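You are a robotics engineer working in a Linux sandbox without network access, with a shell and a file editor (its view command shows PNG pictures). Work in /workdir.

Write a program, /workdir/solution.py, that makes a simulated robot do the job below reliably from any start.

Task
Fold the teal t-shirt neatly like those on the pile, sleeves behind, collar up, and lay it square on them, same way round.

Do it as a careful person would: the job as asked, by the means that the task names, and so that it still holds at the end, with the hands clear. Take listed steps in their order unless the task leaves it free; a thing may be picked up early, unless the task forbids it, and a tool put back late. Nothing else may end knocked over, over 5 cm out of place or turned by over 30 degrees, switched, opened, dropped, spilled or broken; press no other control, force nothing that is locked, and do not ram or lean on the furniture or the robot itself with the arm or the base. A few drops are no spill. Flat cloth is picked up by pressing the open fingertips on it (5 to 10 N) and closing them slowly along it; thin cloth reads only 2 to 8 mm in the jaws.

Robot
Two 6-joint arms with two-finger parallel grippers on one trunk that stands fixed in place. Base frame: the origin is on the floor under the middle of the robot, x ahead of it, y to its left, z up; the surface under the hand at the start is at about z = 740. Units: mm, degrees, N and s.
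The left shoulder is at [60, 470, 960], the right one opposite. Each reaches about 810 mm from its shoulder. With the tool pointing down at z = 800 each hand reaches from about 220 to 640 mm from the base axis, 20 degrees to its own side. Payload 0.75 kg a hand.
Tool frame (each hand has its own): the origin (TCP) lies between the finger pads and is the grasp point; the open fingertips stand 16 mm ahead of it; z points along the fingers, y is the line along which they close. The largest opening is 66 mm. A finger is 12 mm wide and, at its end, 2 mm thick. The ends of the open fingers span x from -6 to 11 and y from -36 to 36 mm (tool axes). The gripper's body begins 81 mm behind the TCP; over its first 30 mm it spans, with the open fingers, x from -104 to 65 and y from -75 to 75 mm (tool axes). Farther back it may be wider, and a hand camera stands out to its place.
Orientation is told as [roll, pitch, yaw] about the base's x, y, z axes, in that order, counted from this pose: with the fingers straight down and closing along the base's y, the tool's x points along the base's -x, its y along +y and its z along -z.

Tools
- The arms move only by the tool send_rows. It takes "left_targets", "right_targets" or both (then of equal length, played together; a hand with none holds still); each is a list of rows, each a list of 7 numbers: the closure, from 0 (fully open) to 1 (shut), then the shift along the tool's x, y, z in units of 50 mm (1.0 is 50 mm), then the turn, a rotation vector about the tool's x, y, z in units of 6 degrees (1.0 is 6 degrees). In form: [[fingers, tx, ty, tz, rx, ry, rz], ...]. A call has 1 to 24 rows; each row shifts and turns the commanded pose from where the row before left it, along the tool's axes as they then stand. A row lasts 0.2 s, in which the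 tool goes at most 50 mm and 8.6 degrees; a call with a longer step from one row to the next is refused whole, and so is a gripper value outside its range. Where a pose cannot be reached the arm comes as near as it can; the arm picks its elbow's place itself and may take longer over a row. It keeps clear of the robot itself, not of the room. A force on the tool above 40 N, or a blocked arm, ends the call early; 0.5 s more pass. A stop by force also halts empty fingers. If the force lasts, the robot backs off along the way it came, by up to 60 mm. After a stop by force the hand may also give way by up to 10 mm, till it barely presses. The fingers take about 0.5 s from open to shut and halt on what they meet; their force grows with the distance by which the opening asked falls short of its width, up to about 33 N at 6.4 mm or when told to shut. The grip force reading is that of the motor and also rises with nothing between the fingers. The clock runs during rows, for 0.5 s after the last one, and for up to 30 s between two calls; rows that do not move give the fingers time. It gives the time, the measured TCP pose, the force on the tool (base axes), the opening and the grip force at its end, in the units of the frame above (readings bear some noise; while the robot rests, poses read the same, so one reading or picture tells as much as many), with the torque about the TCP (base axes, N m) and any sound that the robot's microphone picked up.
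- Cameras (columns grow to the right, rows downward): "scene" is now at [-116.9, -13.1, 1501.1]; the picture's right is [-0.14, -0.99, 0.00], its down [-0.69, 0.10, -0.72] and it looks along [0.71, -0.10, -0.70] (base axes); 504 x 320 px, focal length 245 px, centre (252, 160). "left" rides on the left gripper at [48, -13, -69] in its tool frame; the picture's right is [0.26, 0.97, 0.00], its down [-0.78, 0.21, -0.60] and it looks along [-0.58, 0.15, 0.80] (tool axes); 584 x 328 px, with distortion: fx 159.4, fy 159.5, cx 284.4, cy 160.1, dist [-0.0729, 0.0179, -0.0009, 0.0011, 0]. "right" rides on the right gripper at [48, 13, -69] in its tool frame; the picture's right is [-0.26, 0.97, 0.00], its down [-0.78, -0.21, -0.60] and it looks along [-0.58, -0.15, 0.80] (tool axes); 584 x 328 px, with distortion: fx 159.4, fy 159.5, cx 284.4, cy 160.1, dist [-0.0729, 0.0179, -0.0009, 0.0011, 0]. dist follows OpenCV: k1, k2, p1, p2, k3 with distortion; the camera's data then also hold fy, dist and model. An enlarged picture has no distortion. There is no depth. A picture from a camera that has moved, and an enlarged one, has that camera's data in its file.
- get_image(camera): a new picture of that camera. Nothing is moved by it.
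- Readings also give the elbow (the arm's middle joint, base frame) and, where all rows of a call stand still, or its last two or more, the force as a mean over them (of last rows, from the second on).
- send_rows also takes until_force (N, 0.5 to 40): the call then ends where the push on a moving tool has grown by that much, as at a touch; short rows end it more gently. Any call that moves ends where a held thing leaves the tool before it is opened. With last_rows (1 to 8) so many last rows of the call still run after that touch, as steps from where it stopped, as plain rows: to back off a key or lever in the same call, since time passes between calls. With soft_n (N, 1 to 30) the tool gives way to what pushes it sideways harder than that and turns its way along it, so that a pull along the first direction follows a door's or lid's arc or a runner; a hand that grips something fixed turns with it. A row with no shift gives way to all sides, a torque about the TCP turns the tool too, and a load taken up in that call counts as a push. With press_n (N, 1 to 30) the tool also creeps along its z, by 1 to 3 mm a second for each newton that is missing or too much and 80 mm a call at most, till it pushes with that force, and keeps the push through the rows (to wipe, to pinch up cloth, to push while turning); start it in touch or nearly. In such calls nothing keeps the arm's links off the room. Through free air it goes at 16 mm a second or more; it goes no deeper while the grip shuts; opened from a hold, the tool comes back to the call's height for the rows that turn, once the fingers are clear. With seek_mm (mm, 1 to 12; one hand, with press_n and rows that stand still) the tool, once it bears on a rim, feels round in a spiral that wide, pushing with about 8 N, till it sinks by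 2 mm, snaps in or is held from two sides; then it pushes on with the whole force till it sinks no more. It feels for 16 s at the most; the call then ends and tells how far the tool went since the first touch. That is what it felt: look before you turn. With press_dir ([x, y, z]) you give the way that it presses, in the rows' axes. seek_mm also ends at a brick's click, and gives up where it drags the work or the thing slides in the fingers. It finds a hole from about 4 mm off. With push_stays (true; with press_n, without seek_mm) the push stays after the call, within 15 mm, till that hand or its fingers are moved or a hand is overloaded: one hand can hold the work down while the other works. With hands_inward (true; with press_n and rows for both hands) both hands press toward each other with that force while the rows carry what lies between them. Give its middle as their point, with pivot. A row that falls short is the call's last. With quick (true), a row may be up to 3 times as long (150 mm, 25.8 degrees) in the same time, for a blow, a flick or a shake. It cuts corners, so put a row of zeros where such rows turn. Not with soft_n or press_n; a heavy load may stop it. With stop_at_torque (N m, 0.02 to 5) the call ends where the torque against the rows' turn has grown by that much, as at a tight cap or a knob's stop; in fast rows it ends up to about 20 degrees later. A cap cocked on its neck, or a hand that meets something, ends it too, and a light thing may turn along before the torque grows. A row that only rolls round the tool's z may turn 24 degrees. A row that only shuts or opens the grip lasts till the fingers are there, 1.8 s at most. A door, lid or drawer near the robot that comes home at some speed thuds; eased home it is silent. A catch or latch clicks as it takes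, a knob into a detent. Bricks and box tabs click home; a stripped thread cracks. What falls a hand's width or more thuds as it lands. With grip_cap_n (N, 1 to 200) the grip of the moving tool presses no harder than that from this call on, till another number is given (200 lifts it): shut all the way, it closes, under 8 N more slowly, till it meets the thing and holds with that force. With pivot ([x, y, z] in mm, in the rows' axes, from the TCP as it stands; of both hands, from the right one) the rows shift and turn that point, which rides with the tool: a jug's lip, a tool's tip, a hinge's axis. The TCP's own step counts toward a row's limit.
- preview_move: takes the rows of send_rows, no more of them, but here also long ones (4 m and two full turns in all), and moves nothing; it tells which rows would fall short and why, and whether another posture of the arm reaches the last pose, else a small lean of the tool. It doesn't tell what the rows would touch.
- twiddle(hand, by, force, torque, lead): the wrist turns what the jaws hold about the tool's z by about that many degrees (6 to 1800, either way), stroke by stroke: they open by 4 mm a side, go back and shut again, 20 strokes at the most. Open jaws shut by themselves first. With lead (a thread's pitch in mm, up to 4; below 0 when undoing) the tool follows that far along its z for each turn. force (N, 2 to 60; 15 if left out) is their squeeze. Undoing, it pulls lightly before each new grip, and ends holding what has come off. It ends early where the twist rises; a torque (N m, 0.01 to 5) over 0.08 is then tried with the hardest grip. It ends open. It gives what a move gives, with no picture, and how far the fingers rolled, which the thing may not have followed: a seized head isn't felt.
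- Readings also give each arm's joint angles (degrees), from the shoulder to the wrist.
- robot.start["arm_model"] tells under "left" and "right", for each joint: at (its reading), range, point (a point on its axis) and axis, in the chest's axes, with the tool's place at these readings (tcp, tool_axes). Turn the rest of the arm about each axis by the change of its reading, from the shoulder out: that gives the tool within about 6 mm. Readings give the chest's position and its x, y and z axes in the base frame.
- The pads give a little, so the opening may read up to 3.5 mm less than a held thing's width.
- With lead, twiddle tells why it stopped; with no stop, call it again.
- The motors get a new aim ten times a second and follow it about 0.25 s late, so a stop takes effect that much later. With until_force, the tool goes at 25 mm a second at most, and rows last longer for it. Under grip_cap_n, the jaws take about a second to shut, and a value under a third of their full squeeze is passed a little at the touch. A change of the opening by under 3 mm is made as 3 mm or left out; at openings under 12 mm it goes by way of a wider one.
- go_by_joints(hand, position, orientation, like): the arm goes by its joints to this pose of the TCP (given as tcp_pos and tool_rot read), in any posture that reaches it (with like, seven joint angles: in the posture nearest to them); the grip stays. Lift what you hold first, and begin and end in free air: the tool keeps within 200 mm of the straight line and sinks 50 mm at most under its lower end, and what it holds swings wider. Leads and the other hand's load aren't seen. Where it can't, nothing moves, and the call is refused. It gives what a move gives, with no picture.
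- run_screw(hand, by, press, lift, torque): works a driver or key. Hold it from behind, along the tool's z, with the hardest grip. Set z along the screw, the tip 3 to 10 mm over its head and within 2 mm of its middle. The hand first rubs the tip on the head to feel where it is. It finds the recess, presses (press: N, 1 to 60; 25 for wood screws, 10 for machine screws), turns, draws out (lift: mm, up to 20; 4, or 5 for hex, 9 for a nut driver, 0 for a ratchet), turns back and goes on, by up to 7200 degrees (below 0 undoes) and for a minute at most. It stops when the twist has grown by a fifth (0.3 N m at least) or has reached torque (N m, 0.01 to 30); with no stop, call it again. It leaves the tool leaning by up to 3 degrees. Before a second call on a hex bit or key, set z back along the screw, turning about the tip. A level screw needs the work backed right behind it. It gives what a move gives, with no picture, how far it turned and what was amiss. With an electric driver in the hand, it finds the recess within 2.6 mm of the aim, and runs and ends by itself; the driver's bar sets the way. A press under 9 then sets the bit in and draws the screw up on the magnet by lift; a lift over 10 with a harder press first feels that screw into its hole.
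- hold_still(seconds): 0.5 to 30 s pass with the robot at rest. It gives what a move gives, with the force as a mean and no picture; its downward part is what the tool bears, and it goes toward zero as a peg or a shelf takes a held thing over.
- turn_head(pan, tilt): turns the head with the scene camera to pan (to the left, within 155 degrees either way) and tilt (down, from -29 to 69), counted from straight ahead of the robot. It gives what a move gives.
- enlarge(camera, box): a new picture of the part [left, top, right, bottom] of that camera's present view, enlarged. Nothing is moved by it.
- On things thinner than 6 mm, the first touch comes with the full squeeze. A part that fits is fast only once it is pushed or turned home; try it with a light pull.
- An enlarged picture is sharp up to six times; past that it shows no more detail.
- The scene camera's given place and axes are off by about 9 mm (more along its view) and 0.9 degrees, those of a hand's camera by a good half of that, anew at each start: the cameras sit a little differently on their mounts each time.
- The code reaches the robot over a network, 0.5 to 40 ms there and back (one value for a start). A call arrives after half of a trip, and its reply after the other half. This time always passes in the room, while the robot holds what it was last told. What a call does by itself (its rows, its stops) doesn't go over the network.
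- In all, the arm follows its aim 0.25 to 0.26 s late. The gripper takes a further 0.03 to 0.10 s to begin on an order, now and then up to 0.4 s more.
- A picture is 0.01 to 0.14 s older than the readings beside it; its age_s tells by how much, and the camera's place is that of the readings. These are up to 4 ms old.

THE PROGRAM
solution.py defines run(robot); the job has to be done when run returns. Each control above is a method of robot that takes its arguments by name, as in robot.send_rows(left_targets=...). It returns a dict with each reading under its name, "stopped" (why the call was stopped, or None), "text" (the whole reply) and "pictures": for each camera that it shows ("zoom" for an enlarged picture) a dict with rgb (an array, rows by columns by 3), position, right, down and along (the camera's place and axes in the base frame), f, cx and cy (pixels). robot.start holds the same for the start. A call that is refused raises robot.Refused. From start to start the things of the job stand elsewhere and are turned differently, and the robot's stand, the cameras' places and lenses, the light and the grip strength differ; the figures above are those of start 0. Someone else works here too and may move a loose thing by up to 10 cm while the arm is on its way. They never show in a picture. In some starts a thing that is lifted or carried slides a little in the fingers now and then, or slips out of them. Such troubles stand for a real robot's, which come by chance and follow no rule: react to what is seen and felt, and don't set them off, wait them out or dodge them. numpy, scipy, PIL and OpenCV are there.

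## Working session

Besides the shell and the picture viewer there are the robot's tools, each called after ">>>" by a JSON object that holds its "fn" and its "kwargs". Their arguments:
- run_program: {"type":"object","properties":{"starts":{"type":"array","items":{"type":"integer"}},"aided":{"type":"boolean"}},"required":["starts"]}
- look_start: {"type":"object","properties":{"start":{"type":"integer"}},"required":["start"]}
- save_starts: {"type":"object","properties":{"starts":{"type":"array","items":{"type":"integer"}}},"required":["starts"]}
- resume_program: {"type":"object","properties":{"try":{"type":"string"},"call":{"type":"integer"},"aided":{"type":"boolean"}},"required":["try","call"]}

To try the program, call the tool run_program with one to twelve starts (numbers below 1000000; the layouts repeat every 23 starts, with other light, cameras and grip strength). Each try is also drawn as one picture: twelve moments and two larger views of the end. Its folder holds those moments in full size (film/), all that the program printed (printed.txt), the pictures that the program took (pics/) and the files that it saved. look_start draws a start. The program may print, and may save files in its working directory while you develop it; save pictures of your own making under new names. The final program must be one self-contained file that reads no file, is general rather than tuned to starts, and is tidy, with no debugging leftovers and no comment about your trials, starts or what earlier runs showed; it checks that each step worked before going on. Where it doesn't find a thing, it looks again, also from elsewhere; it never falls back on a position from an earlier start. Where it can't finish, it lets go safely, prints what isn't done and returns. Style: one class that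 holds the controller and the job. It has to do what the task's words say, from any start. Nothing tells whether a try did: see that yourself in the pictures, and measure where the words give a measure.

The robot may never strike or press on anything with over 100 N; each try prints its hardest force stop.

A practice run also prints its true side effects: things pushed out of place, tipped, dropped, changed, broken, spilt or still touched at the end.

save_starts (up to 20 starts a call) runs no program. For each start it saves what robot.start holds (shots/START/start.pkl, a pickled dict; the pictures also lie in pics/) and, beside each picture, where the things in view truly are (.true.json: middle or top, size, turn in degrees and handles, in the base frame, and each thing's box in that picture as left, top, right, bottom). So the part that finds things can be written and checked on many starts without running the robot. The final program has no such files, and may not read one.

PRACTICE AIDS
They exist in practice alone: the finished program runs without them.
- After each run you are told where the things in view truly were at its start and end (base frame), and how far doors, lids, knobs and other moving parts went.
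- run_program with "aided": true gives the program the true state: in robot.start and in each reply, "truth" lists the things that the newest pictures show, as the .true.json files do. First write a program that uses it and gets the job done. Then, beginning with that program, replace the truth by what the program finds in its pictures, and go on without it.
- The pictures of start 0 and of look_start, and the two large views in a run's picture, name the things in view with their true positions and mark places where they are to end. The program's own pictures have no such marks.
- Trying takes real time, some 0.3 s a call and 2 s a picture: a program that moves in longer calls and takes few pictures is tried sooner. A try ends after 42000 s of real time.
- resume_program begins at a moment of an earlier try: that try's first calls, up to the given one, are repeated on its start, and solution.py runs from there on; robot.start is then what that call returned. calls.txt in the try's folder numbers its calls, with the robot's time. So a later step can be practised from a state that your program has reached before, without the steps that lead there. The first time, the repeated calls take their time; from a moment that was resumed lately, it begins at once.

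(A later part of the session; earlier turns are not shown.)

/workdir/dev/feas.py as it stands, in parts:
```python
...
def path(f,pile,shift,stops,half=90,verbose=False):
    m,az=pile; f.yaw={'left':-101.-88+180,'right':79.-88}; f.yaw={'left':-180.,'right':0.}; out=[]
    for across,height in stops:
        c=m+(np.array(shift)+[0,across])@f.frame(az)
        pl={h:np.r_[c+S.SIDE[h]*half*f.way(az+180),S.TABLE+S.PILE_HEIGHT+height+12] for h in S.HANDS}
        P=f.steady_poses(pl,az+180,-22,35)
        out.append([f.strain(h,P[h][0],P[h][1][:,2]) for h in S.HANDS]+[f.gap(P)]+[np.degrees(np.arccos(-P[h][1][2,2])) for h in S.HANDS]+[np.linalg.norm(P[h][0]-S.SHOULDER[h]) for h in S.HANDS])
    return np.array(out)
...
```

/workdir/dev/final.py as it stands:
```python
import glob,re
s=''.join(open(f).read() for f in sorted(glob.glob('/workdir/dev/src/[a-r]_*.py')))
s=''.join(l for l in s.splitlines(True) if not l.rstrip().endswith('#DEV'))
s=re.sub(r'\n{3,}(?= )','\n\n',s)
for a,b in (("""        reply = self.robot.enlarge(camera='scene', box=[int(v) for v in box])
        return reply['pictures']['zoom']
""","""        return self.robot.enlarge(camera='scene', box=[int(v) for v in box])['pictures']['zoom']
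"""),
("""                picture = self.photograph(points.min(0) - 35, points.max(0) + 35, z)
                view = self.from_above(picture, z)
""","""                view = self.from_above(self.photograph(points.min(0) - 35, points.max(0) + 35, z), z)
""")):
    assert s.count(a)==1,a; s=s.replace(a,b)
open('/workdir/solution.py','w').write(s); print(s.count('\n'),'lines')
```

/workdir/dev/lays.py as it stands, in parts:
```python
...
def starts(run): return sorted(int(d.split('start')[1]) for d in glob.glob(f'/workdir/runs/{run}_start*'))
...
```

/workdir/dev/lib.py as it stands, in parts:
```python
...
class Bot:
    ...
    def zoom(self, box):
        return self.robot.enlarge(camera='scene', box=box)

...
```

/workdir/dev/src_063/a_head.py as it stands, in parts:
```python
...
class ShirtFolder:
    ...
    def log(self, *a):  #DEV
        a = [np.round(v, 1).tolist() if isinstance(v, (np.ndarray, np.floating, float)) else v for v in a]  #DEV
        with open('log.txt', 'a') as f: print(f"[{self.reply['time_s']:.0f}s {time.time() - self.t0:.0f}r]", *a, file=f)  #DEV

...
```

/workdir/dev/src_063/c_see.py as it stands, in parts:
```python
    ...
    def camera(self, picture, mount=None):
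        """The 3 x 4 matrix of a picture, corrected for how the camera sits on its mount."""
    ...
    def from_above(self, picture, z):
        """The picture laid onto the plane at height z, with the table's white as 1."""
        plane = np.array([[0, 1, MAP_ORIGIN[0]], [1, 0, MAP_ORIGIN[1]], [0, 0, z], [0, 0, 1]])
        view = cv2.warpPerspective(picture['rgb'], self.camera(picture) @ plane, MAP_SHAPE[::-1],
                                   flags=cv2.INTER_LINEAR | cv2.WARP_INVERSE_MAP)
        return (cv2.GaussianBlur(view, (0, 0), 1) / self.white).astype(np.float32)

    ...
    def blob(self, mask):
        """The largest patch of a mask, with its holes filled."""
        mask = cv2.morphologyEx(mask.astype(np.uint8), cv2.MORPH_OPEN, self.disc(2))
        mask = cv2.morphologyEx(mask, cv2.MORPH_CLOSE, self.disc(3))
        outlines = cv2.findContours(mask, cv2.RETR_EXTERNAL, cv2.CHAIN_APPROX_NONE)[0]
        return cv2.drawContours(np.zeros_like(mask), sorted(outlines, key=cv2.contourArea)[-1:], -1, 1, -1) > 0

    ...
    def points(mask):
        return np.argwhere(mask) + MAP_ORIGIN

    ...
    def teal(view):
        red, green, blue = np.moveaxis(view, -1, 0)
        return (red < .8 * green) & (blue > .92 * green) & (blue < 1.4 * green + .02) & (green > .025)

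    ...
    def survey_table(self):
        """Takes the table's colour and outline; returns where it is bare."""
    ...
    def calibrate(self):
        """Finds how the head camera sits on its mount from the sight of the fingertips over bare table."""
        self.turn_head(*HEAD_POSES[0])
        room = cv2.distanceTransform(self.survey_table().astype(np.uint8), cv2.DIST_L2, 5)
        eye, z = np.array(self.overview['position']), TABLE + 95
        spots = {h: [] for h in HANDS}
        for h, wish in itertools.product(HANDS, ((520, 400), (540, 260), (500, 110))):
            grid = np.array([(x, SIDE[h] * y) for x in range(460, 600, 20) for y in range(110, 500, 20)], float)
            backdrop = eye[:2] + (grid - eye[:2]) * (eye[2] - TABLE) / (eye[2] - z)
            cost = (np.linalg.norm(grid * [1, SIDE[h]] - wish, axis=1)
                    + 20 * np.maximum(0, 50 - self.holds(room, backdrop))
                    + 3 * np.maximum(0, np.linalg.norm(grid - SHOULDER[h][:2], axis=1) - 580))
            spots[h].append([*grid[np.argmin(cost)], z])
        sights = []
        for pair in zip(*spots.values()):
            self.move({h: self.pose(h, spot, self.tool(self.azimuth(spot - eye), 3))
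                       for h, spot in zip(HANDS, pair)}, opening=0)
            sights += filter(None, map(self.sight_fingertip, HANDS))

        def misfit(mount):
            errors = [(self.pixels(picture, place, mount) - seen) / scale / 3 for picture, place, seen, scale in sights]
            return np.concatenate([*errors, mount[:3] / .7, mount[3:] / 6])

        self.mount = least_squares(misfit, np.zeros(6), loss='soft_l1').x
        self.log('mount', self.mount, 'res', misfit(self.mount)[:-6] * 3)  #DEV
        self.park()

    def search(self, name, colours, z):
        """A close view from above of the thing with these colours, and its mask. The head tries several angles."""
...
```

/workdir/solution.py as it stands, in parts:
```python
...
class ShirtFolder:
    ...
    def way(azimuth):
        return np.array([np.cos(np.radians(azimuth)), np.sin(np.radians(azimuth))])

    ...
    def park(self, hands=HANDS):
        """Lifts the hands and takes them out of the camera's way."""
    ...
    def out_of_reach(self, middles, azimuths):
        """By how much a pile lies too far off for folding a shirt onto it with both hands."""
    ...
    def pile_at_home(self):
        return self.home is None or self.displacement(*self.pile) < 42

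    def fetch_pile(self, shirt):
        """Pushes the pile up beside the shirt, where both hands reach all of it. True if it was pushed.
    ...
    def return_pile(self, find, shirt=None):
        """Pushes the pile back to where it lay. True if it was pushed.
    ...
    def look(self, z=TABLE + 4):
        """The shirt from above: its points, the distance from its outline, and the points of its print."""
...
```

View /workdir/pics/a.png

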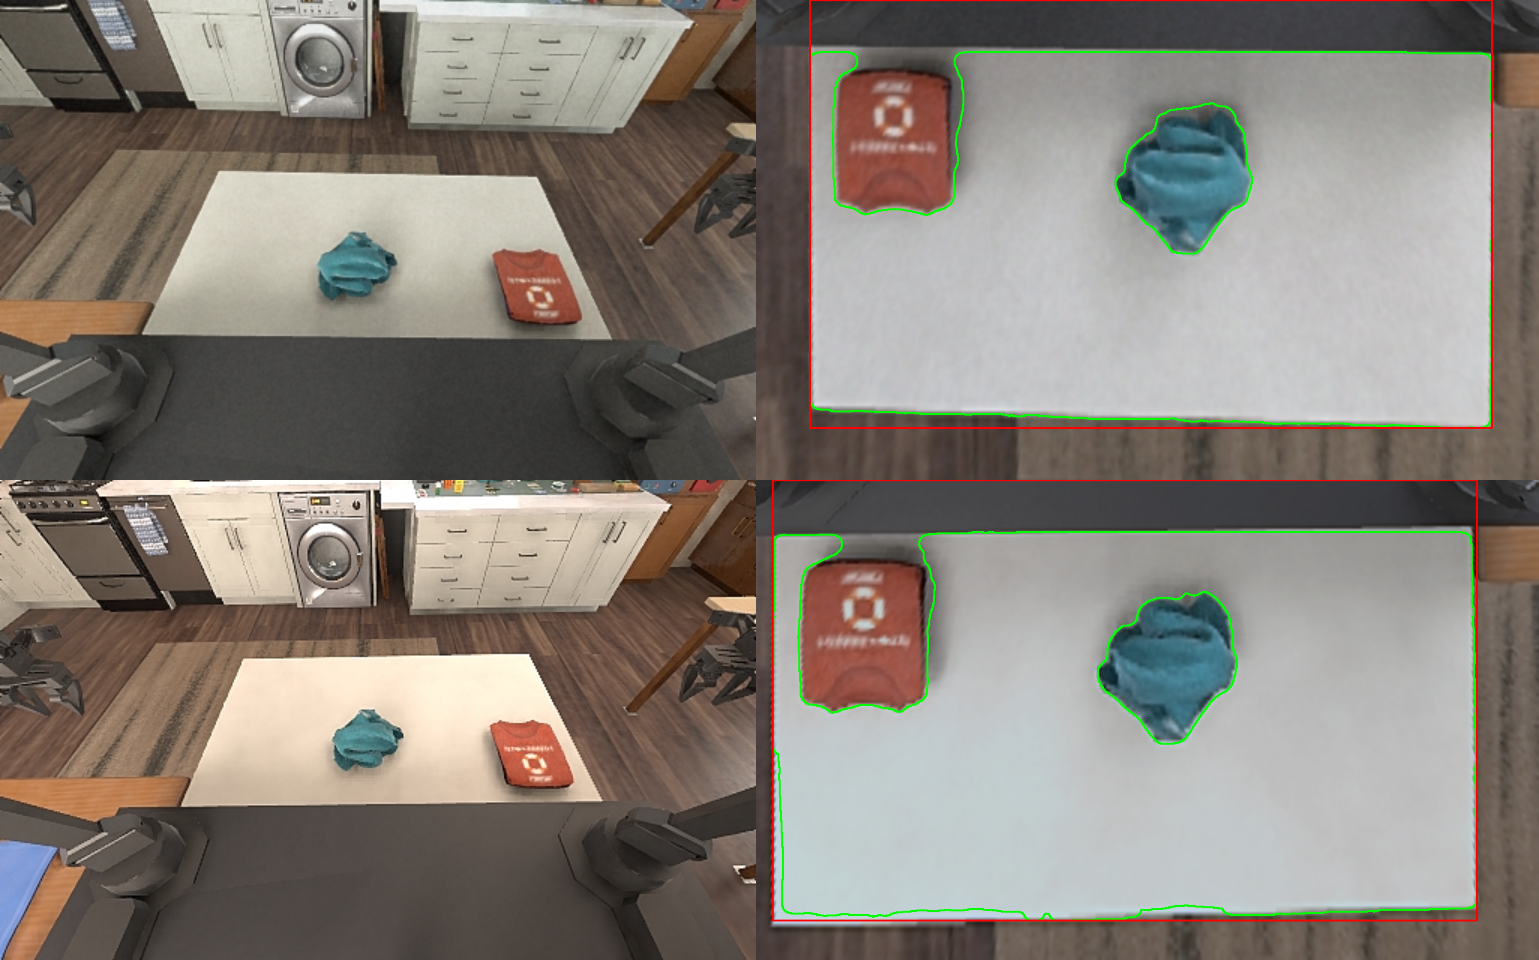

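```bash
cd /workdir && python3 - <<'E'
p='dev/src/c_see.py'; s=open(p).read()
a="""* 3)  #DEV
        self.park()
"""
assert s.count(a)==1; s=s.replace(a,"""* 3)  #DEV
        self.survey_table()
        self.park()
""")
a='''        """Finds how the head camera sits on its mount from the sight of the fingertips over bare table."""'''
assert s.count(a)==1; s=s.replace(a,'''        """Finds how the head camera sits on its mount from the sight of the fingertips over bare table.

        The table is then surveyed again, through the corrected camera.
        """''')
open(p,'w').write(s)
E
python3 dev/final.py; cat > dev/tables.py <<'E'
import sys;sys.path.insert(0,'/workdir')
import solution as S, cv2, glob, json, re, ast, pickle, numpy as np
from multiprocessing import Pool
def load(fn):
    p=json.load(open(fn[:-3]+'json')); p['rgb']=cv2.imread(fn)[...,::-1].copy(); return p
def one(d):
    f=S.ShirtFolder.__new__(S.ShirtFolder); f.mount=np.zeros(6); f.overview=load(sorted(glob.glob(d+'/pics/*scene.png'))[1]); f.survey_table(); n0,w0=f.near,f.white
    for l in open(d+'/log.txt'):
        m=re.search(r'\] pile (\[.*?\]) (\S+)',l)
        if m: pile=(np.array(ast.literal_eval(m[1])),float(m[2]))
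        if '] look' in l: fn=f"{d}/look{int(l.split()[3]):02d}.pkl"
        if '] push ' in l or '] hanging' in l: break
    pic,f.mount,_,_,z=pickle.load(open(fn,'rb')); f.survey_table(); P=f.points(f.table)
    v=f.from_above(pic,z); m=f.blob(f.teal(v)&f.table); f.search=lambda *a:(v,m); shirt=f.look()
    f.pile=pile; f.home=None; starts=[]; f.find_pile=lambda:None; f.push=lambda c,h:starts.append(c[0]-S.STAND_OFF*f.way(h[0]))
    try: f.fetch_pile(shirt); r=f'{len(starts)}p'
    except RuntimeError: r='FAIL'
    r+=f' o{f.out_of_reach(*f.pile):.0f}'; f.return_pile(lambda:None)
    return int(d.split('start')[1])%23,f"[{P.min(0)[0]:.0f},{P.min(0)[1]:.0f} n{n0:.0f}>{f.near:.0f} {r}{' m%.0f'%min(s[1]-P.min(0)[1] for s in starts) if starts else ''}{'' if f.pile_at_home() else ' AWAY'}{' W' if np.abs(w0-f.white).max()>3 else ''}]"
if __name__=='__main__':
    O=Pool().map(one,[d for r in ('039','041','043','044','045','046','047') for d in sorted(glob.glob(f'/workdir/runs/{r}_start*')) if not d.endswith('194')])
    for k in range(23): print(k,*[t for j,t in O if j==k])
E
timeout 560 python3 dev/tables.py
```

```text
1066 lines
0 [140,-519 n232>232 1p o-20 m33] [140,-519 n239>232 1p o-22 m32] [140,-521 n232>232 1p o-22 m33] [140,-517 n232>232 1p o-22 m30] [140,-520 n232>232 1p o-22 m33]
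1 [140,-572 n232>232 1p o-20 m177]
2 [140,-571 n233>232 0p o-21] [140,-572 n232>232 0p o-20] [140,-568 n247>232 0p o-19]
3 [140,-570 n232>232 1p o-21 m164] [140,-566 n235>232 1p o-21 m161]
4 [140,-567 n234>232 1p o-20 m123] [140,-572 n232>232 1p o-23 m127] [140,-566 n232>232 1p o-20 m122] [140,-564 n232>232 1p o-20 m123] [140,-569 n232>232 1p o-20 m125]
5 [140,-572 n235>232 1p o-21 m30] [140,-565 n232>232 1p o-20 m28] [140,-570 n232>232 1p o-20 m26] [140,-569 n253>232 1p o-20 m27] [140,-568 n239>232 1p o-21 m26] [140,-571 n232>232 1p o-22 m26]
6 [140,-557 n233>232 1p o-23 m47] [140,-569 n232>232 1p o-20 m51] [140,-571 n232>232 1p o-21 m50] [140,-568 n232>232 1p o-21 m50]
7 [140,-523 n232>232 0p o-11] [140,-520 n232>232 0p o-11] [140,-523 n232>232 0p o-15]
8 [140,-558 n235>232 1p o-20 m54] [140,-564 n232>232 1p o-21 m56] [140,-567 n232>232 1p o-22 m57] [140,-562 n232>232 1p o-22 m53] [140,-559 n237>232 1p o-23 m54] [140,-571 n232>232 1p o-22 m60] [140,-564 n232>232 1p o-23 m55] [140,-570 n232>232 1p o-21 m58]
9 [140,-520 n232>232 1p o-21 m145] [140,-517 n244>232 1p o-20 m141 W] [140,-519 n232>232 1p o-22 m144]
10 [257,-518 n278>265 1p o-22 m147 W] [259,-520 n266>267 1p o-15 m149] [265,-521 n285>273 1p o-25 m152 W] [264,-515 n277>272 1p o-22 m148 W] [256,-520 n266>264 1p o-24 m150]
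11 [140,-468 n232>232 0p o-5] [140,-469 n232>232 0p o-8] [140,-468 n232>232 0p o-7]
12 [140,-570 n232>232 1p o-21 m181] [140,-568 n232>232 1p o-20 m181] [140,-573 n232>232 1p o-20 m185] [140,-570 n232>232 1p o-21 m182]
13 [140,-571 n232>232 1p o-19 m85] [140,-572 n232>232 1p o-17 m87] [140,-570 n232>232 1p o-14 m87] [140,-562 n247>232 1p o-21 m84] [140,-568 n232>232 1p o-14 m85] [140,-573 n232>232 1p o-19 m88] [140,-571 n232>232 1p o-19 m85 W]
14 [140,-517 n233>232 0p o-5] [140,-515 n238>232 0p o-7 W]
15 [140,-567 n240>232 1p o-20 m153] [140,-557 n232>232 1p o-20 m148]
16 [140,-568 n233>232 1p o-21 m111] [140,-566 n232>232 1p o-24 m111] [140,-568 n232>232 1p o-22 m110] [140,-568 n237>232 1p o-25 m112]
17 [140,-566 n241>232 1p o-24 m117] [140,-563 n232>232 1p o-21 m116]
18 [140,-514 n232>232 1p o-21 m129] [140,-521 n235>232 1p o-21 m132 W] [140,-522 n232>232 1p o-21 m133]
19 [140,-521 n232>232 1p o-20 m173] [140,-522 n232>232 1p o-22 m171] [140,-526 n232>232 1p o-25 m175]
20 [140,-566 n232>232 1p o-21 m144] [140,-572 n235>232 1p o-19 m149 W] [140,-558 n232>232 1p o-20 m144] [140,-566 n232>232 1p o-22 m145] [140,-554 n232>232 1p o-20 m141] [140,-567 n232>232 1p o-22 m149]
21 [140,-573 n232>232 1p o-22 m161]
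22 [140,-520 n232>232 1p o-20 m114]
```

```bash
cd /workdir && cp solution.py dev/final_064.py && cp -r dev/src dev/src_064 && md5sum solution.py && sed -i "s/^    f=S.ShirtFolder.__new__/    if open(d+'\/printed.txt').read().strip(): print(d,open(d+'\/printed.txt').read()); continue\n&/" dev/replay.py && python3 dev/replay.py 063
```

```text
43f77336bb9726107a4d839725491c71  solution.py
50002 looks 15 lays 1 size [-8. -3.] edges [ 5.  4. -3.  1.] turn 0 out 4 [] | end size [-9. -2.] out 3 [] pile off 18 mm -2 deg
50004 looks 11 lays 1 size [-13.  -6.] edges [12.  0. -3. -4.] turn 1 out 3 [] | end size [-13.  -6.] out 3 [] pile off 0 mm 0 deg
50006 looks 15 lays 1 size [-11.  -8.] edges [ 5.  6. -5. -2.] turn -1 out 5 [] | end size [-9. -3.] out 5 [] pile off 21 mm 1 deg
50008 looks 15 lays 1 size [9. 8.] edges [-7. -5.  1.  4.] turn 1 out 11 [] | end size [10. 15.] out 9 [] pile off 11 mm 5 deg
50010 looks 16 lays 2 size [-5.  3.] edges [ 6. -2.  1.  2.] turn -0 out 1 [] | end size [-11.  17.] out 3 [] pile off 13 mm -2 deg
50012 looks 18 lays 1 size [-3. -5.] edges [-3. -5. -4. -9.] turn -2 out 5 [] | end size [-2. -4.] out 6 [] pile off 22 mm 2 deg
50014 looks 16 lays 2 size [ -7. -13.] edges [13.  2.  1. -6.] turn -2 out 4 [] | end size [ -7. -11.] out 4 [] pile off 5 mm 5 deg
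50016 looks 11 lays 1 size [-5.  5.] edges [ 7. -3.  2.  5.] turn -2 out 4 [] | end size [-5.  5.] out 4 [] pile off 0 mm 0 deg
50018 looks 15 lays 1 size [-3. -3.] edges [5. 4. 5. 6.] turn -3 out 2 [] | end size [-2.  9.] out 5 [] pile off 22 mm 6 deg
50020 looks 17 lays 3 size [1. 1.] edges [ 0. -1. -1.  0.] turn -1 out 2 [] | end size [1. 5.] out 2 [] pile off 10 mm 5 deg
50022 looks 18 lays 1 size [  0. -12.] edges [ 5.  3.  6. -3.] turn -2 out 3 [] | end size [  5. -11.] out 4 [] pile off 15 mm -2 deg
/workdir/runs/063_start50030 Not done: the pile cannot be brought within reach of both hands
```

View /workdir/pics/a.png

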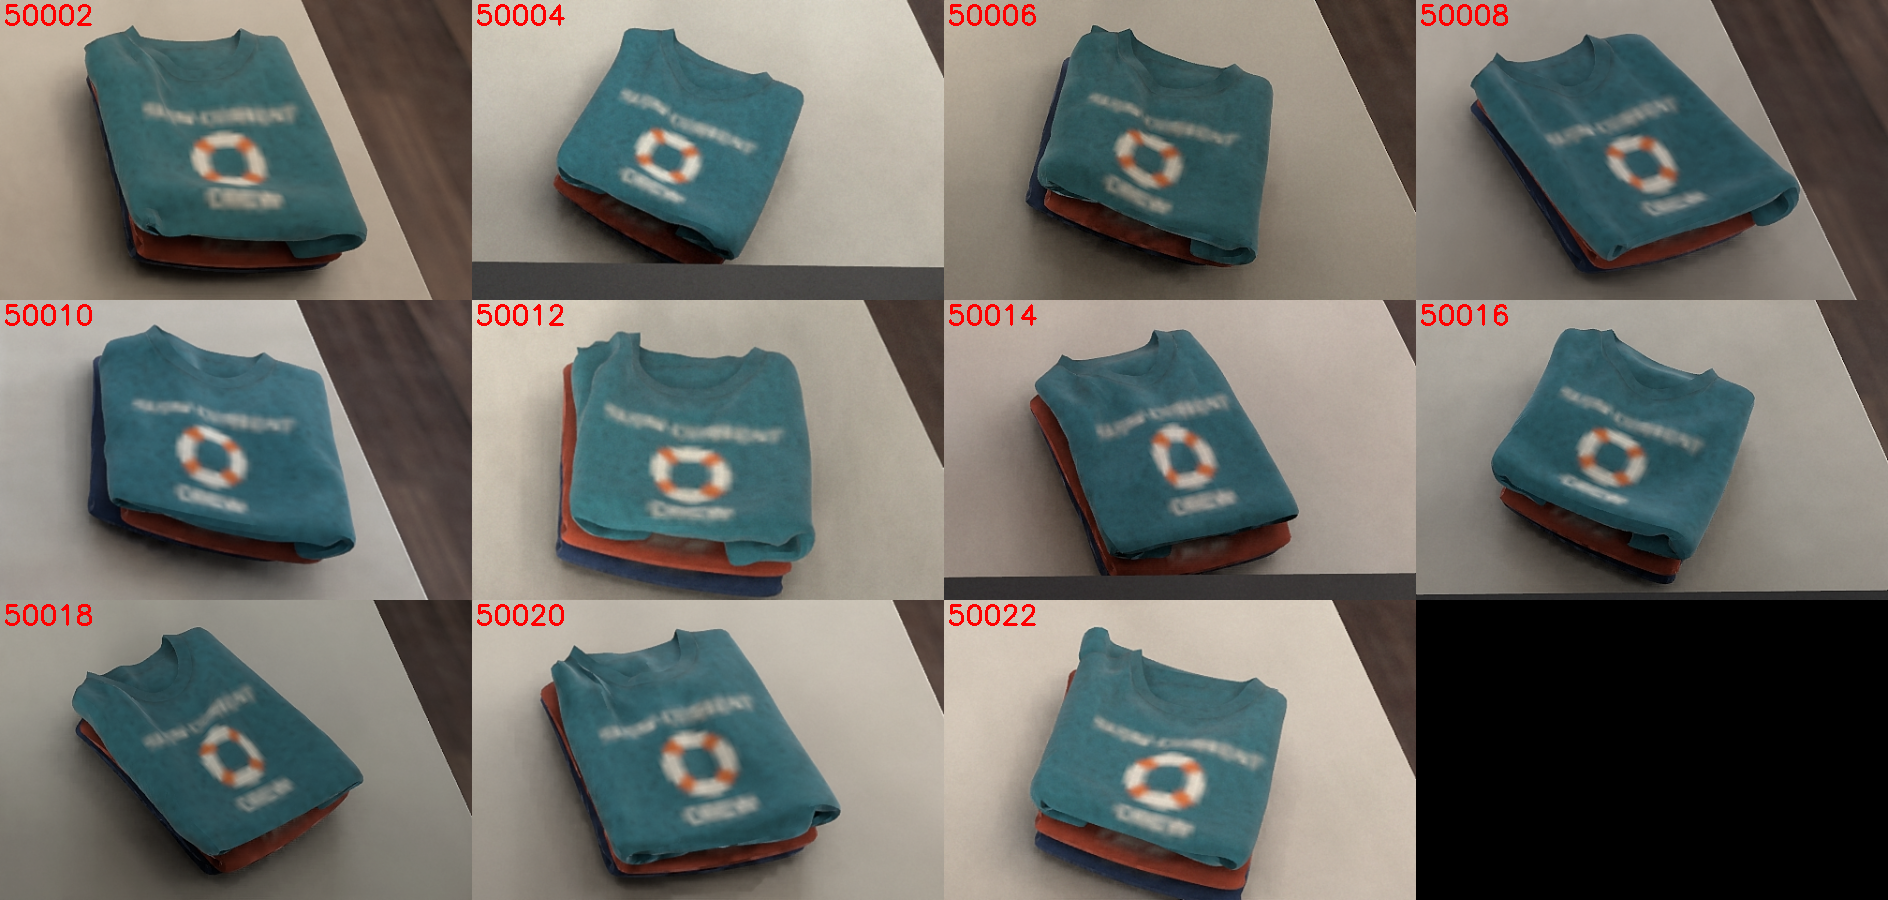

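>>> {"fn": "run_program", "kwargs": {"starts": [50030,690000,690001,690003,690005,690007,690009,690010,690013,690015,690017,690019]}}

```text
start 50030: the program ran to its end; ended at 656 s after 427 calls; force stops 0; side effects: none; picture: runs/064_start50030/film.png
truly, at the start (base frame, mm): teal crew t-shirt middle [416.0, 44.0, 768.0], its own corners (two of the hem, then the upper outer ends) [[351.0, 49.0, 742.0], [397.0, -31.0, 742.0], [432.0, -51.0, 741.0], [357.0, 116.0, 741.0]], the middle of its top edge [518.0, 44.0, 742.0], 21% lying open
truly, at the end (base frame, mm): teal crew t-shirt middle [357.0, -417.0, 793.0], its own corners (two of the hem, then the upper outer ends) [[469.0, -353.0, 782.0], [431.0, -423.0, 783.0], [374.0, -364.0, 783.0], [377.0, -447.0, 792.0]], the middle of its top edge [473.0, -434.0, 786.0], 29% lying open; folded red crew t-shirt middle [361.0, -419.0, 771.0], turned -95.0 degrees; folded blue crew t-shirt middle [371.0, -425.0, 750.0], turned -96.0 degrees

start 690000: the program ran to its end; ended at 198 s after 140 calls; force stops 0; side effects: none; picture: runs/064_start690000/film.png
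truly, at the start (base frame, mm): teal crew t-shirt middle [446.0, 159.0, 768.0], its own corners (two of the hem, then the upper outer ends) [[381.0, 168.0, 742.0], [421.0, 85.0, 742.0], [455.0, 63.0, 741.0], [391.0, 234.0, 741.0]], the middle of its top edge [547.0, 152.0, 742.0], 21% lying open; folded red crew t-shirt middle [342.0, -359.0, 771.0], turned -90.0 degrees; folded blue crew t-shirt middle [353.0, -367.0, 750.0], turned -92.0 degrees
truly, at the end (base frame, mm): teal crew t-shirt middle [363.0, -360.0, 792.0], its own corners (two of the hem, then the upper outer ends) [[477.0, -335.0, 783.0], [453.0, -367.0, 783.0], [373.0, -304.0, 783.0], [397.0, -404.0, 791.0]], the middle of its top edge [472.0, -369.0, 789.0], 27% lying open; folded red crew t-shirt middle [361.0, -358.0, 771.0], turned -90.0 degrees; folded blue crew t-shirt middle [372.0, -364.0, 750.0], turned -92.0 degrees

start 690001: the program ran to its end; ended at 206 s after 138 calls; force stops 0; side effects: none; picture: runs/064_start690001/film.png
truly, at the start (base frame, mm): teal crew t-shirt middle [426.0, 18.0, 768.0], its own corners (two of the hem, then the upper outer ends) [[361.0, 27.0, 742.0], [400.0, -55.0, 742.0], [434.0, -78.0, 741.0], [371.0, 94.0, 741.0]], the middle of its top edge [527.0, 10.0, 742.0], 20% lying open; folded red crew t-shirt middle [323.0, -269.0, 771.0], turned -105.0 degrees; folded blue crew t-shirt middle [330.0, -280.0, 750.0], turned -108.0 degrees
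truly, at the end (base frame, mm): teal crew t-shirt middle [321.0, -270.0, 792.0], its own corners (two of the hem, then the upper outer ends) [[426.0, -266.0, 783.0], [404.0, -310.0, 783.0], [347.0, -232.0, 783.0], [340.0, -317.0, 792.0]], the middle of its top edge [435.0, -290.0, 783.0], 29% lying open

start 690003: the program ran to its end; ended at 202 s after 139 calls; force stops 0; side effects: none; picture: runs/064_start690003/film.png
truly, at the start (base frame, mm): teal crew t-shirt middle [345.0, 20.0, 768.0], its own corners (two of the hem, then the upper outer ends) [[280.0, 32.0, 742.0], [317.0, -52.0, 742.0], [350.0, -76.0, 741.0], [293.0, 98.0, 741.0]], the middle of its top edge [446.0, 10.0, 742.0], 21% lying open; folded red crew t-shirt middle [407.0, -271.0, 771.0], turned -69.0 degrees; folded blue crew t-shirt middle [420.0, -273.0, 750.0], turned -72.0 degrees
truly, at the end (base frame, mm): teal crew t-shirt middle [399.0, -273.0, 794.0], its own corners (two of the hem, then the upper outer ends) [[483.0, -189.0, 783.0], [473.0, -242.0, 783.0], [398.0, -205.0, 783.0], [446.0, -294.0, 796.0]], the middle of its top edge [505.0, -234.0, 784.0], 27% lying open

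start 690005: the program ran to its end; ended at 215 s after 145 calls; force stops 0; side effects: none; picture: runs/064_start690005/film.png
truly, at the start (base frame, mm): teal crew t-shirt middle [416.0, 44.0, 768.0], its own corners (two of the hem, then the upper outer ends) [[351.0, 49.0, 742.0], [397.0, -31.0, 742.0], [432.0, -51.0, 741.0], [357.0, 116.0, 741.0]], the middle of its top edge [518.0, 44.0, 742.0], 21% lying open
truly, at the end (base frame, mm): teal crew t-shirt middle [347.0, -421.0, 793.0], its own corners (two of the hem, then the upper outer ends) [[467.0, -389.0, 783.0], [424.0, -436.0, 783.0], [360.0, -371.0, 783.0], [385.0, -453.0, 792.0]], the middle of its top edge [460.0, -441.0, 786.0], 29% lying open; folded red crew t-shirt middle [353.0, -419.0, 771.0], turned -95.0 degrees; folded blue crew t-shirt middle [363.0, -429.0, 750.0], turned -98.0 degrees

start 690007: the program ran to its end; ended at 162 s after 108 calls; force stops 0; side effects: none; picture: runs/064_start690007/film.png
truly, at the start (base frame, mm): teal crew t-shirt middle [454.0, 164.0, 768.0], its own corners (two of the hem, then the upper outer ends) [[394.0, 190.0, 742.0], [410.0, 100.0, 742.0], [436.0, 69.0, 741.0], [422.0, 251.0, 741.0]], the middle of its top edge [550.0, 129.0, 742.0], 21% lying open; folded red crew t-shirt middle [369.0, -194.0, 771.0], turned -104.0 degrees; folded blue crew t-shirt middle [377.0, -206.0, 750.0], turned -106.0 degrees
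truly, at the end (base frame, mm): teal crew t-shirt middle [364.0, -192.0, 792.0], its own corners (two of the hem, then the upper outer ends) [[476.0, -205.0, 783.0], [455.0, -234.0, 783.0], [380.0, -139.0, 783.0], [398.0, -245.0, 791.0]], the middle of its top edge [467.0, -230.0, 792.0], 27% lying open

start 690009: the program ran to its end; ended at 220 s after 144 calls; force stops 0; side effects: none; picture: runs/064_start690009/film.png
truly, at the start (base frame, mm): teal crew t-shirt middle [484.0, 153.0, 768.0], its own corners (two of the hem, then the upper outer ends) [[420.0, 167.0, 742.0], [452.0, 82.0, 742.0], [485.0, 56.0, 741.0], [436.0, 233.0, 741.0]], the middle of its top edge [585.0, 137.0, 742.0], 20% lying open; folded red crew t-shirt middle [391.0, -245.0, 771.0], turned -83.0 degrees; folded blue crew t-shirt middle [404.0, -248.0, 750.0], turned -86.0 degrees
truly, at the end (base frame, mm): teal crew t-shirt middle [386.0, -243.0, 794.0], its own corners (two of the hem, then the upper outer ends) [[495.0, -190.0, 784.0], [463.0, -237.0, 783.0], [389.0, -200.0, 782.0], [426.0, -278.0, 795.0]], the middle of its top edge [504.0, -239.0, 785.0], 28% lying open

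start 690010: the program ran to its end; ended at 218 s after 152 calls; force stops 0; side effects: none; picture: runs/064_start690010/film.png
truly, at the start (base frame, mm): teal crew t-shirt middle [557.0, 186.0, 768.0], its own corners (two of the hem, then the upper outer ends) [[498.0, 214.0, 742.0], [511.0, 123.0, 742.0], [537.0, 91.0, 741.0], [527.0, 274.0, 741.0]], the middle of its top edge [652.0, 149.0, 742.0], 21% lying open; folded red crew t-shirt middle [542.0, -304.0, 771.0], turned -103.0 degrees; folded blue crew t-shirt middle [550.0, -317.0, 750.0], turned -105.0 degrees
truly, at the end (base frame, mm): teal crew t-shirt middle [542.0, -321.0, 794.0], its own corners (two of the hem, then the upper outer ends) [[657.0, -319.0, 783.0], [633.0, -366.0, 783.0], [583.0, -268.0, 783.0], [571.0, -366.0, 791.0]], the middle of its top edge [634.0, -377.0, 793.0], 26% lying open

start 690013: the program ran to its end; ended at 215 s after 143 calls; force stops 0; side effects: none; picture: runs/064_start690013/film.png
truly, at the start (base frame, mm): teal crew t-shirt middle [439.0, 66.0, 768.0], its own corners (two of the hem, then the upper outer ends) [[384.0, 102.0, 742.0], [385.0, 10.0, 742.0], [406.0, -25.0, 741.0], [422.0, 158.0, 741.0]], the middle of its top edge [528.0, 16.0, 742.0], 20% lying open
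truly, at the end (base frame, mm): teal crew t-shirt middle [435.0, -370.0, 792.0], its own corners (two of the hem, then the upper outer ends) [[561.0, -363.0, 776.0], [504.0, -418.0, 783.0], [476.0, -339.0, 783.0], [454.0, -414.0, 792.0]], the middle of its top edge [538.0, -413.0, 785.0], 29% lying open; folded red crew t-shirt middle [431.0, -372.0, 771.0], turned -116.0 degrees; folded blue crew t-shirt middle [450.0, -360.0, 750.0], turned -117.0 degrees

start 690015: the program ran to its end; ended at 196 s after 135 calls; force stops 0; side effects: none; picture: runs/064_start690015/film.png
truly, at the start (base frame, mm): teal crew t-shirt middle [349.0, 147.0, 768.0], its own corners (two of the hem, then the upper outer ends) [[284.0, 142.0, 742.0], [340.0, 70.0, 742.0], [378.0, 54.0, 741.0], [280.0, 209.0, 741.0]], the middle of its top edge [450.0, 161.0, 742.0], 21% lying open; folded red crew t-shirt middle [420.0, -285.0, 771.0], turned -60.0 degrees; folded blue crew t-shirt middle [432.0, -290.0, 750.0], turned -63.0 degrees
truly, at the end (base frame, mm): teal crew t-shirt middle [417.0, -295.0, 793.0], its own corners (two of the hem, then the upper outer ends) [[499.0, -213.0, 783.0], [509.0, -273.0, 783.0], [411.0, -259.0, 782.0], [468.0, -310.0, 791.0]], the middle of its top edge [508.0, -232.0, 787.0], 29% lying open

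start 690017: the program ran to its end; ended at 223 s after 147 calls; force stops 0; side effects: none; picture: runs/064_start690017/film.png
truly, at the start (base frame, mm): teal crew t-shirt middle [381.0, 117.0, 768.0], its own corners (two of the hem, then the upper outer ends) [[319.0, 137.0, 742.0], [344.0, 49.0, 742.0], [374.0, 21.0, 741.0], [340.0, 201.0, 741.0]], the middle of its top edge [480.0, 94.0, 742.0], 20% lying open; folded red crew t-shirt middle [469.0, -318.0, 771.0], turned -77.0 degrees
truly, at the end (base frame, mm): teal crew t-shirt middle [471.0, -333.0, 792.0], its own corners (two of the hem, then the upper outer ends) [[561.0, -289.0, 783.0], [576.0, -343.0, 783.0], [490.0, -292.0, 783.0], [507.0, -366.0, 792.0]], the middle of its top edge [579.0, -302.0, 784.0], 28% lying open

start 690019: the program ran to its end; ended at 211 s after 143 calls; force stops 0; side effects: none; picture: runs/064_start690019/film.png
truly, at the start (base frame, mm): teal crew t-shirt middle [427.0, 85.0, 768.0], its own corners (two of the hem, then the upper outer ends) [[362.0, 82.0, 742.0], [417.0, 8.0, 742.0], [454.0, -8.0, 741.0], [359.0, 149.0, 741.0]], the middle of its top edge [528.0, 97.0, 742.0], 20% lying open; folded red crew t-shirt middle [470.0, -212.0, 771.0], turned -72.0 degrees; folded blue crew t-shirt middle [483.0, -212.0, 750.0], turned -75.0 degrees
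truly, at the end (base frame, mm): teal crew t-shirt middle [483.0, -200.0, 792.0], its own corners (two of the hem, then the upper outer ends) [[573.0, -118.0, 782.0], [576.0, -185.0, 783.0], [470.0, -155.0, 783.0], [534.0, -205.0, 789.0]], the middle of its top edge [587.0, -167.0, 789.0], 29% lying open
```

```bash
cd /workdir && python3 dev/replay.py 064
```

```text
50030 looks 46 lays 2 size [-1. -5.] edges [ 4.  4.  2. -1.] turn 0 out 10 [] | end size [-4. -0.] out 9 [] pile off 1 mm -6 deg
690000 looks 16 lays 2 size [-10.  -9.] edges [14.  3.  5. -6.] turn -0 out 3 [] | end size [-12.  -7.] out 2 [] pile off 20 mm -2 deg
690001 looks 16 lays 2 size [-5.  3.] edges [ 9. -4.  4. -0.] turn -1 out 3 [] | end size [-5.  4.] out 2 [] pile off 4 mm 3 deg
690003 looks 16 lays 2 size [ -7. -10.] edges [ 9.  6.  0. -2.] turn 1 out 2 [] | end size [-9. -8.] out 2 [] pile off 7 mm -0 deg
690005 looks 16 lays 2 size [25.  8.] edges [-9. -5. 15.  3.] turn 0 out 14 ['its size is not that of the pile'] | end size [24. 12.] out 13 ['its size is not that of the pile'] pile off 9 mm -4 deg
690007 looks 12 lays 2 size [-2. -6.] edges [ 1.  2.  3. -5.] turn -3 out 7 [] | end size [-2. -6.] out 7 [] pile off 1 mm -1 deg
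690009 looks 16 lays 1 size [-1.  3.] edges [ 6.  8.  9. 14.] turn -3 out 4 [] | end size [2. 4.] out 4 [] pile off 5 mm 1 deg
690010 looks 18 lays 2 size [-2. -8.] edges [ 8.  2.  6. -4.] turn -1 out 5 [] | end size [  6. -10.] out 4 [] pile off 17 mm -10 deg
690013 looks 16 lays 2 size [1. 1.] edges [ 9.  2. 11.  5.] turn 2 out 7 [] | end size [-8.  7.] out 5 [] pile off 25 mm -2 deg
690015 looks 15 lays 1 size [-2. 11.] edges [ 7. -5.  5.  5.] turn -1 out 3 [] | end size [-4. 28.] out 10 ['its size is not that of the pile'] pile off 5 mm -0 deg
690017 looks 17 lays 3 size [-4.  6.] edges [  2. -20.  -6.   6.] turn -8 out 12 [] | end size [-8. 15.] out 9 ['its edges are off those of the pile'] pile off 9 mm 9 deg
690019 looks 17 lays 3 size [1. 7.] edges [ 7.  6.  8. 14.] turn 0 out 10 [] | end size [ 0. 14.] out 12 [] pile off 15 mm 5 deg
```

View /workdir/pics/a.png

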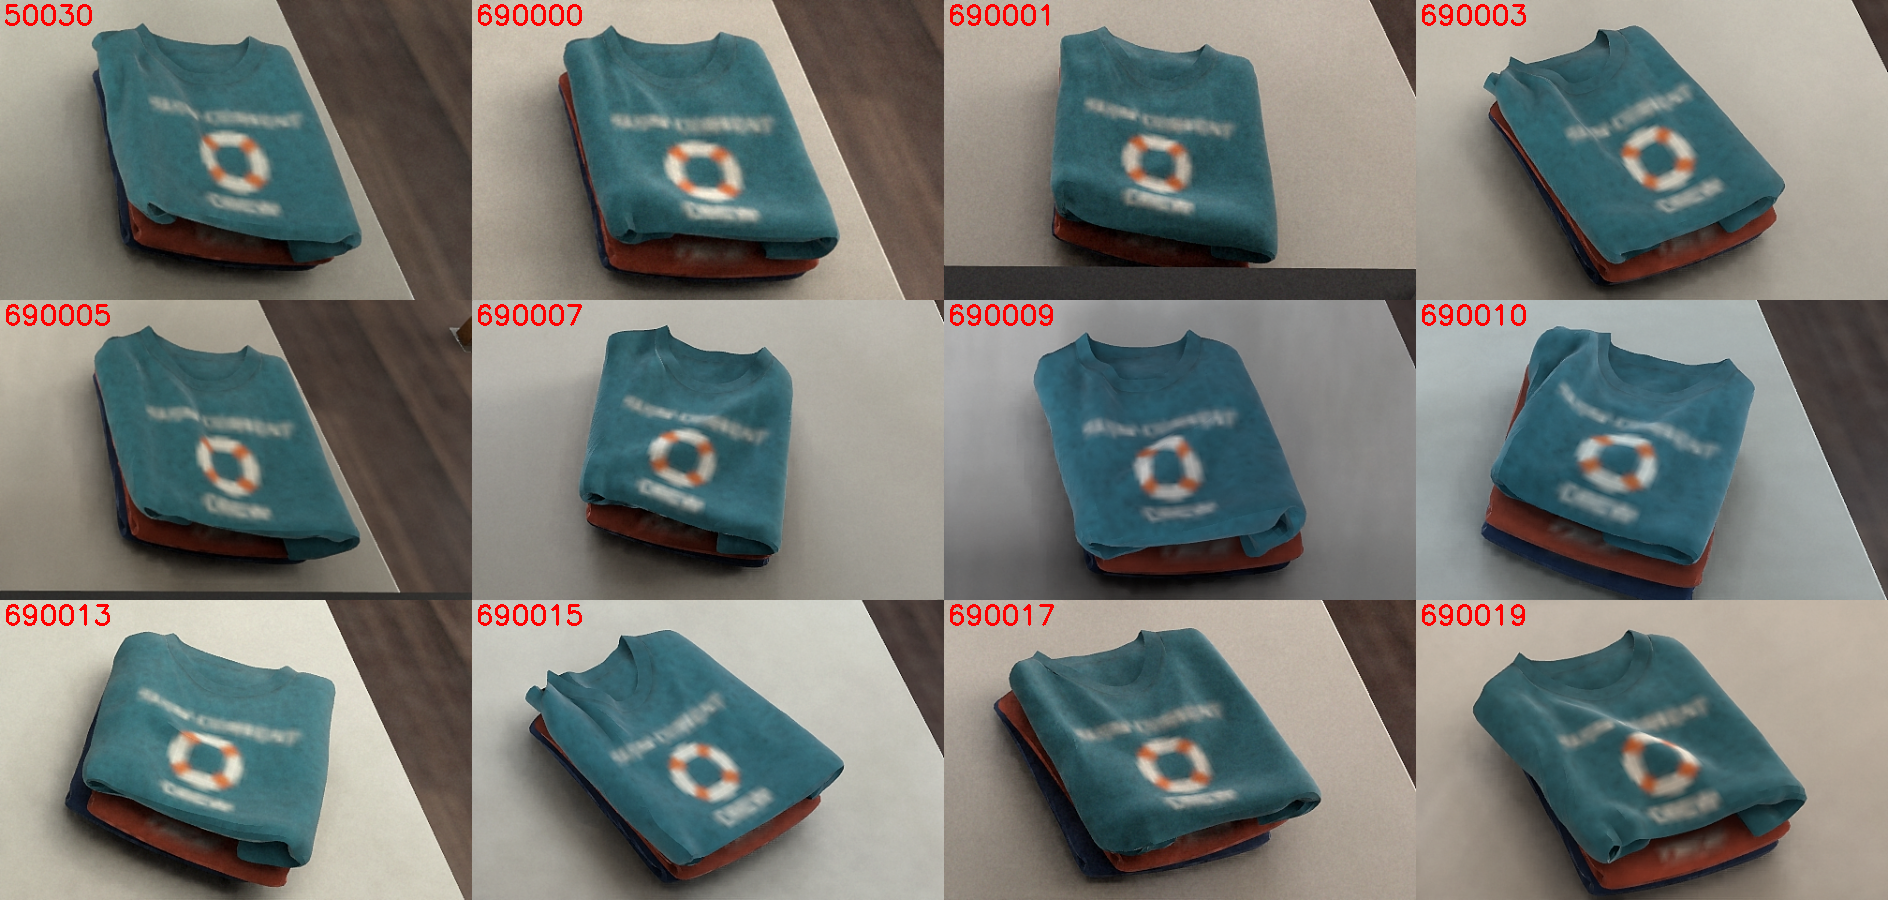

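```bash
cd /workdir && cat > dev/zooms.py <<'E'
import sys,cv2,glob,numpy as np
ims=[]
for i,fn in enumerate(sorted(glob.glob(f'/workdir/runs/{sys.argv[1]}/pics/*zoom.png'))[6:]):
    c=cv2.imread(fn); h,w=c.shape[:2]; m=np.median(c[h//3:2*h//3,w*2//5:w*3//5].reshape(-1,3),0)
    if m[2]>1.3*m[0]: continue
    im=cv2.resize(c,(236,160)); cv2.putText(im,str(i),(3,20),0,.7,(0,0,255),2); ims.append(im)
ims+=[ims[0]*0]*(-len(ims)%8); cv2.imwrite('/workdir/pics/b.png',np.vstack([np.hstack(ims[i:i+8]) for i in range(0,len(ims),8)]))
E
python3 dev/zooms.py 064_start50030
```

```text
(no output)
```

View /workdir/pics/b.png

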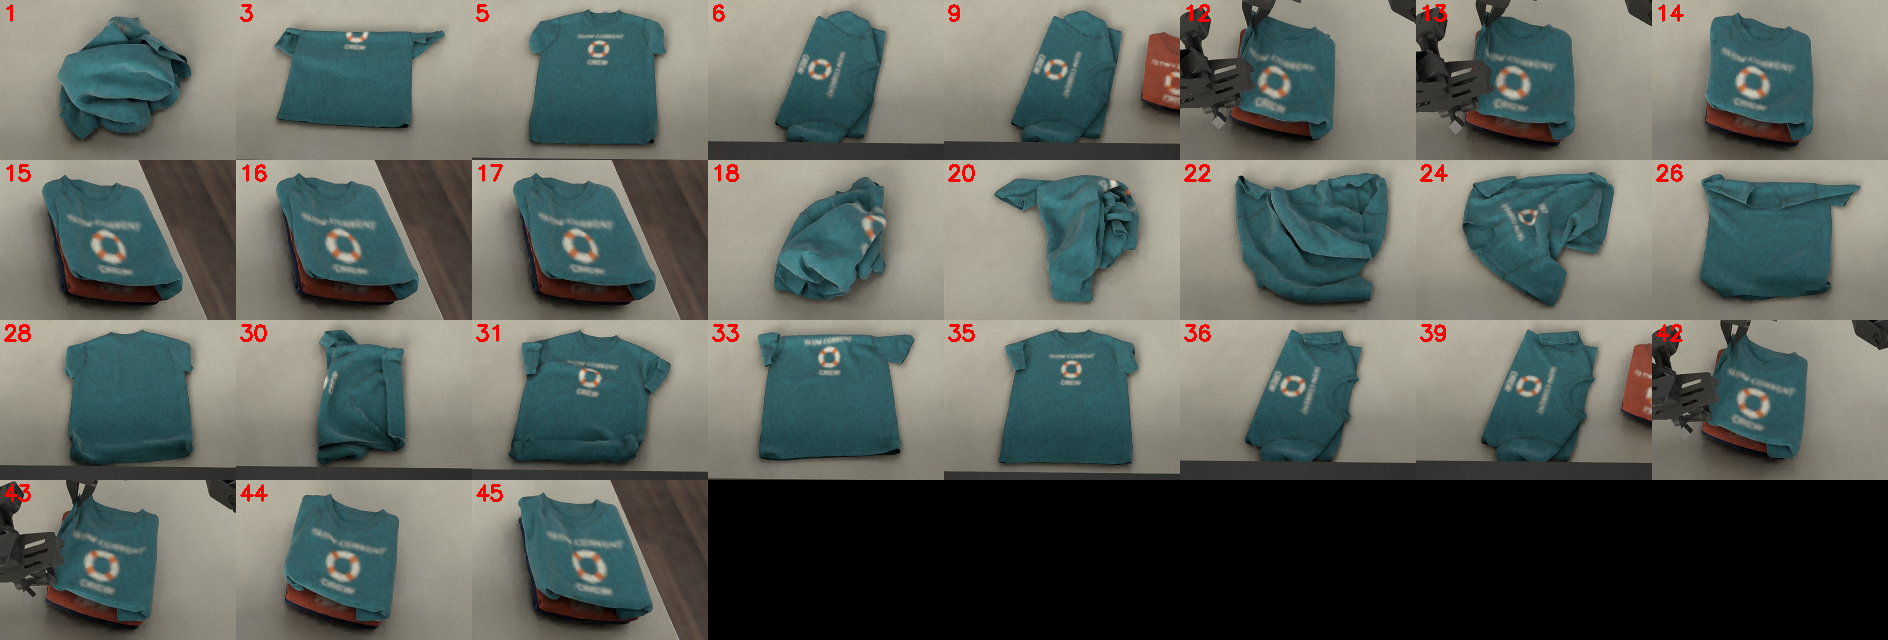

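```bash
cd /workdir && md5sum solution.py dev/final_064.py && wc -l solution.py && ls dev dev/src && ls | head -50
```

```text
43f77336bb9726107a4d839725491c71  solution.py
43f77336bb9726107a4d839725491c71  dev/final_064.py
1066 solution.py
dev:
acc.py
acc2.py
acc3.py
bias.py
build.sh
c1.py
cal32.py
cal32b.py
decide.py
e1.py
e10.py
e11.py
e2.py
e3.py
e4.py
e5.py
e6.py
e7.py
e8.py
e9.py
endcheck.py
feas.py
fin.py
final.py
final_048.py
final_062.py
final_063.py
final_064.py
first.py
flap.py
flow.py
flt.py
h.py
hang.py
held.py
hrect.py
inhold.py
lays.py
lib.py
looks.py
m1.py
mock.py
mock2.py
mont.py
neat.py
off.py
ortho.py
outs.py
peeks.py
plan.py
plan2.py
plan3.py
probe_end.py
probe_push.py
pushes.py
pz.py
rel.py
replay.py
rev.py
roll.py
sdat.py
seq.py
sh3.py
sh4.py
shear.py
shear2.py
show.sh
sides.py
sides2.py
src
src_025
src_026
src_027
src_030
src_031
src_033
src_035
src_036
src_037
src_038
src_039
src_041
src_043
src_044
src_045
src_046
src_047
src_048
src_062
src_063
src_064
strip.py
sum.py
t32.py
tables.py
tang.py
tests.py
tfin.py
tipdet.py
top.py
var.py
vis.py
x.sh
x1.py
x2.py
x3.py
xdat.py
zooms.py

dev/src:
a_head.py
b_move.py
c_see.py
d_pile.py
e_shirt.py
f_hold.py
g_job.py
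__pycache__
dev
pics
runs
shots
solution.py
start0
```

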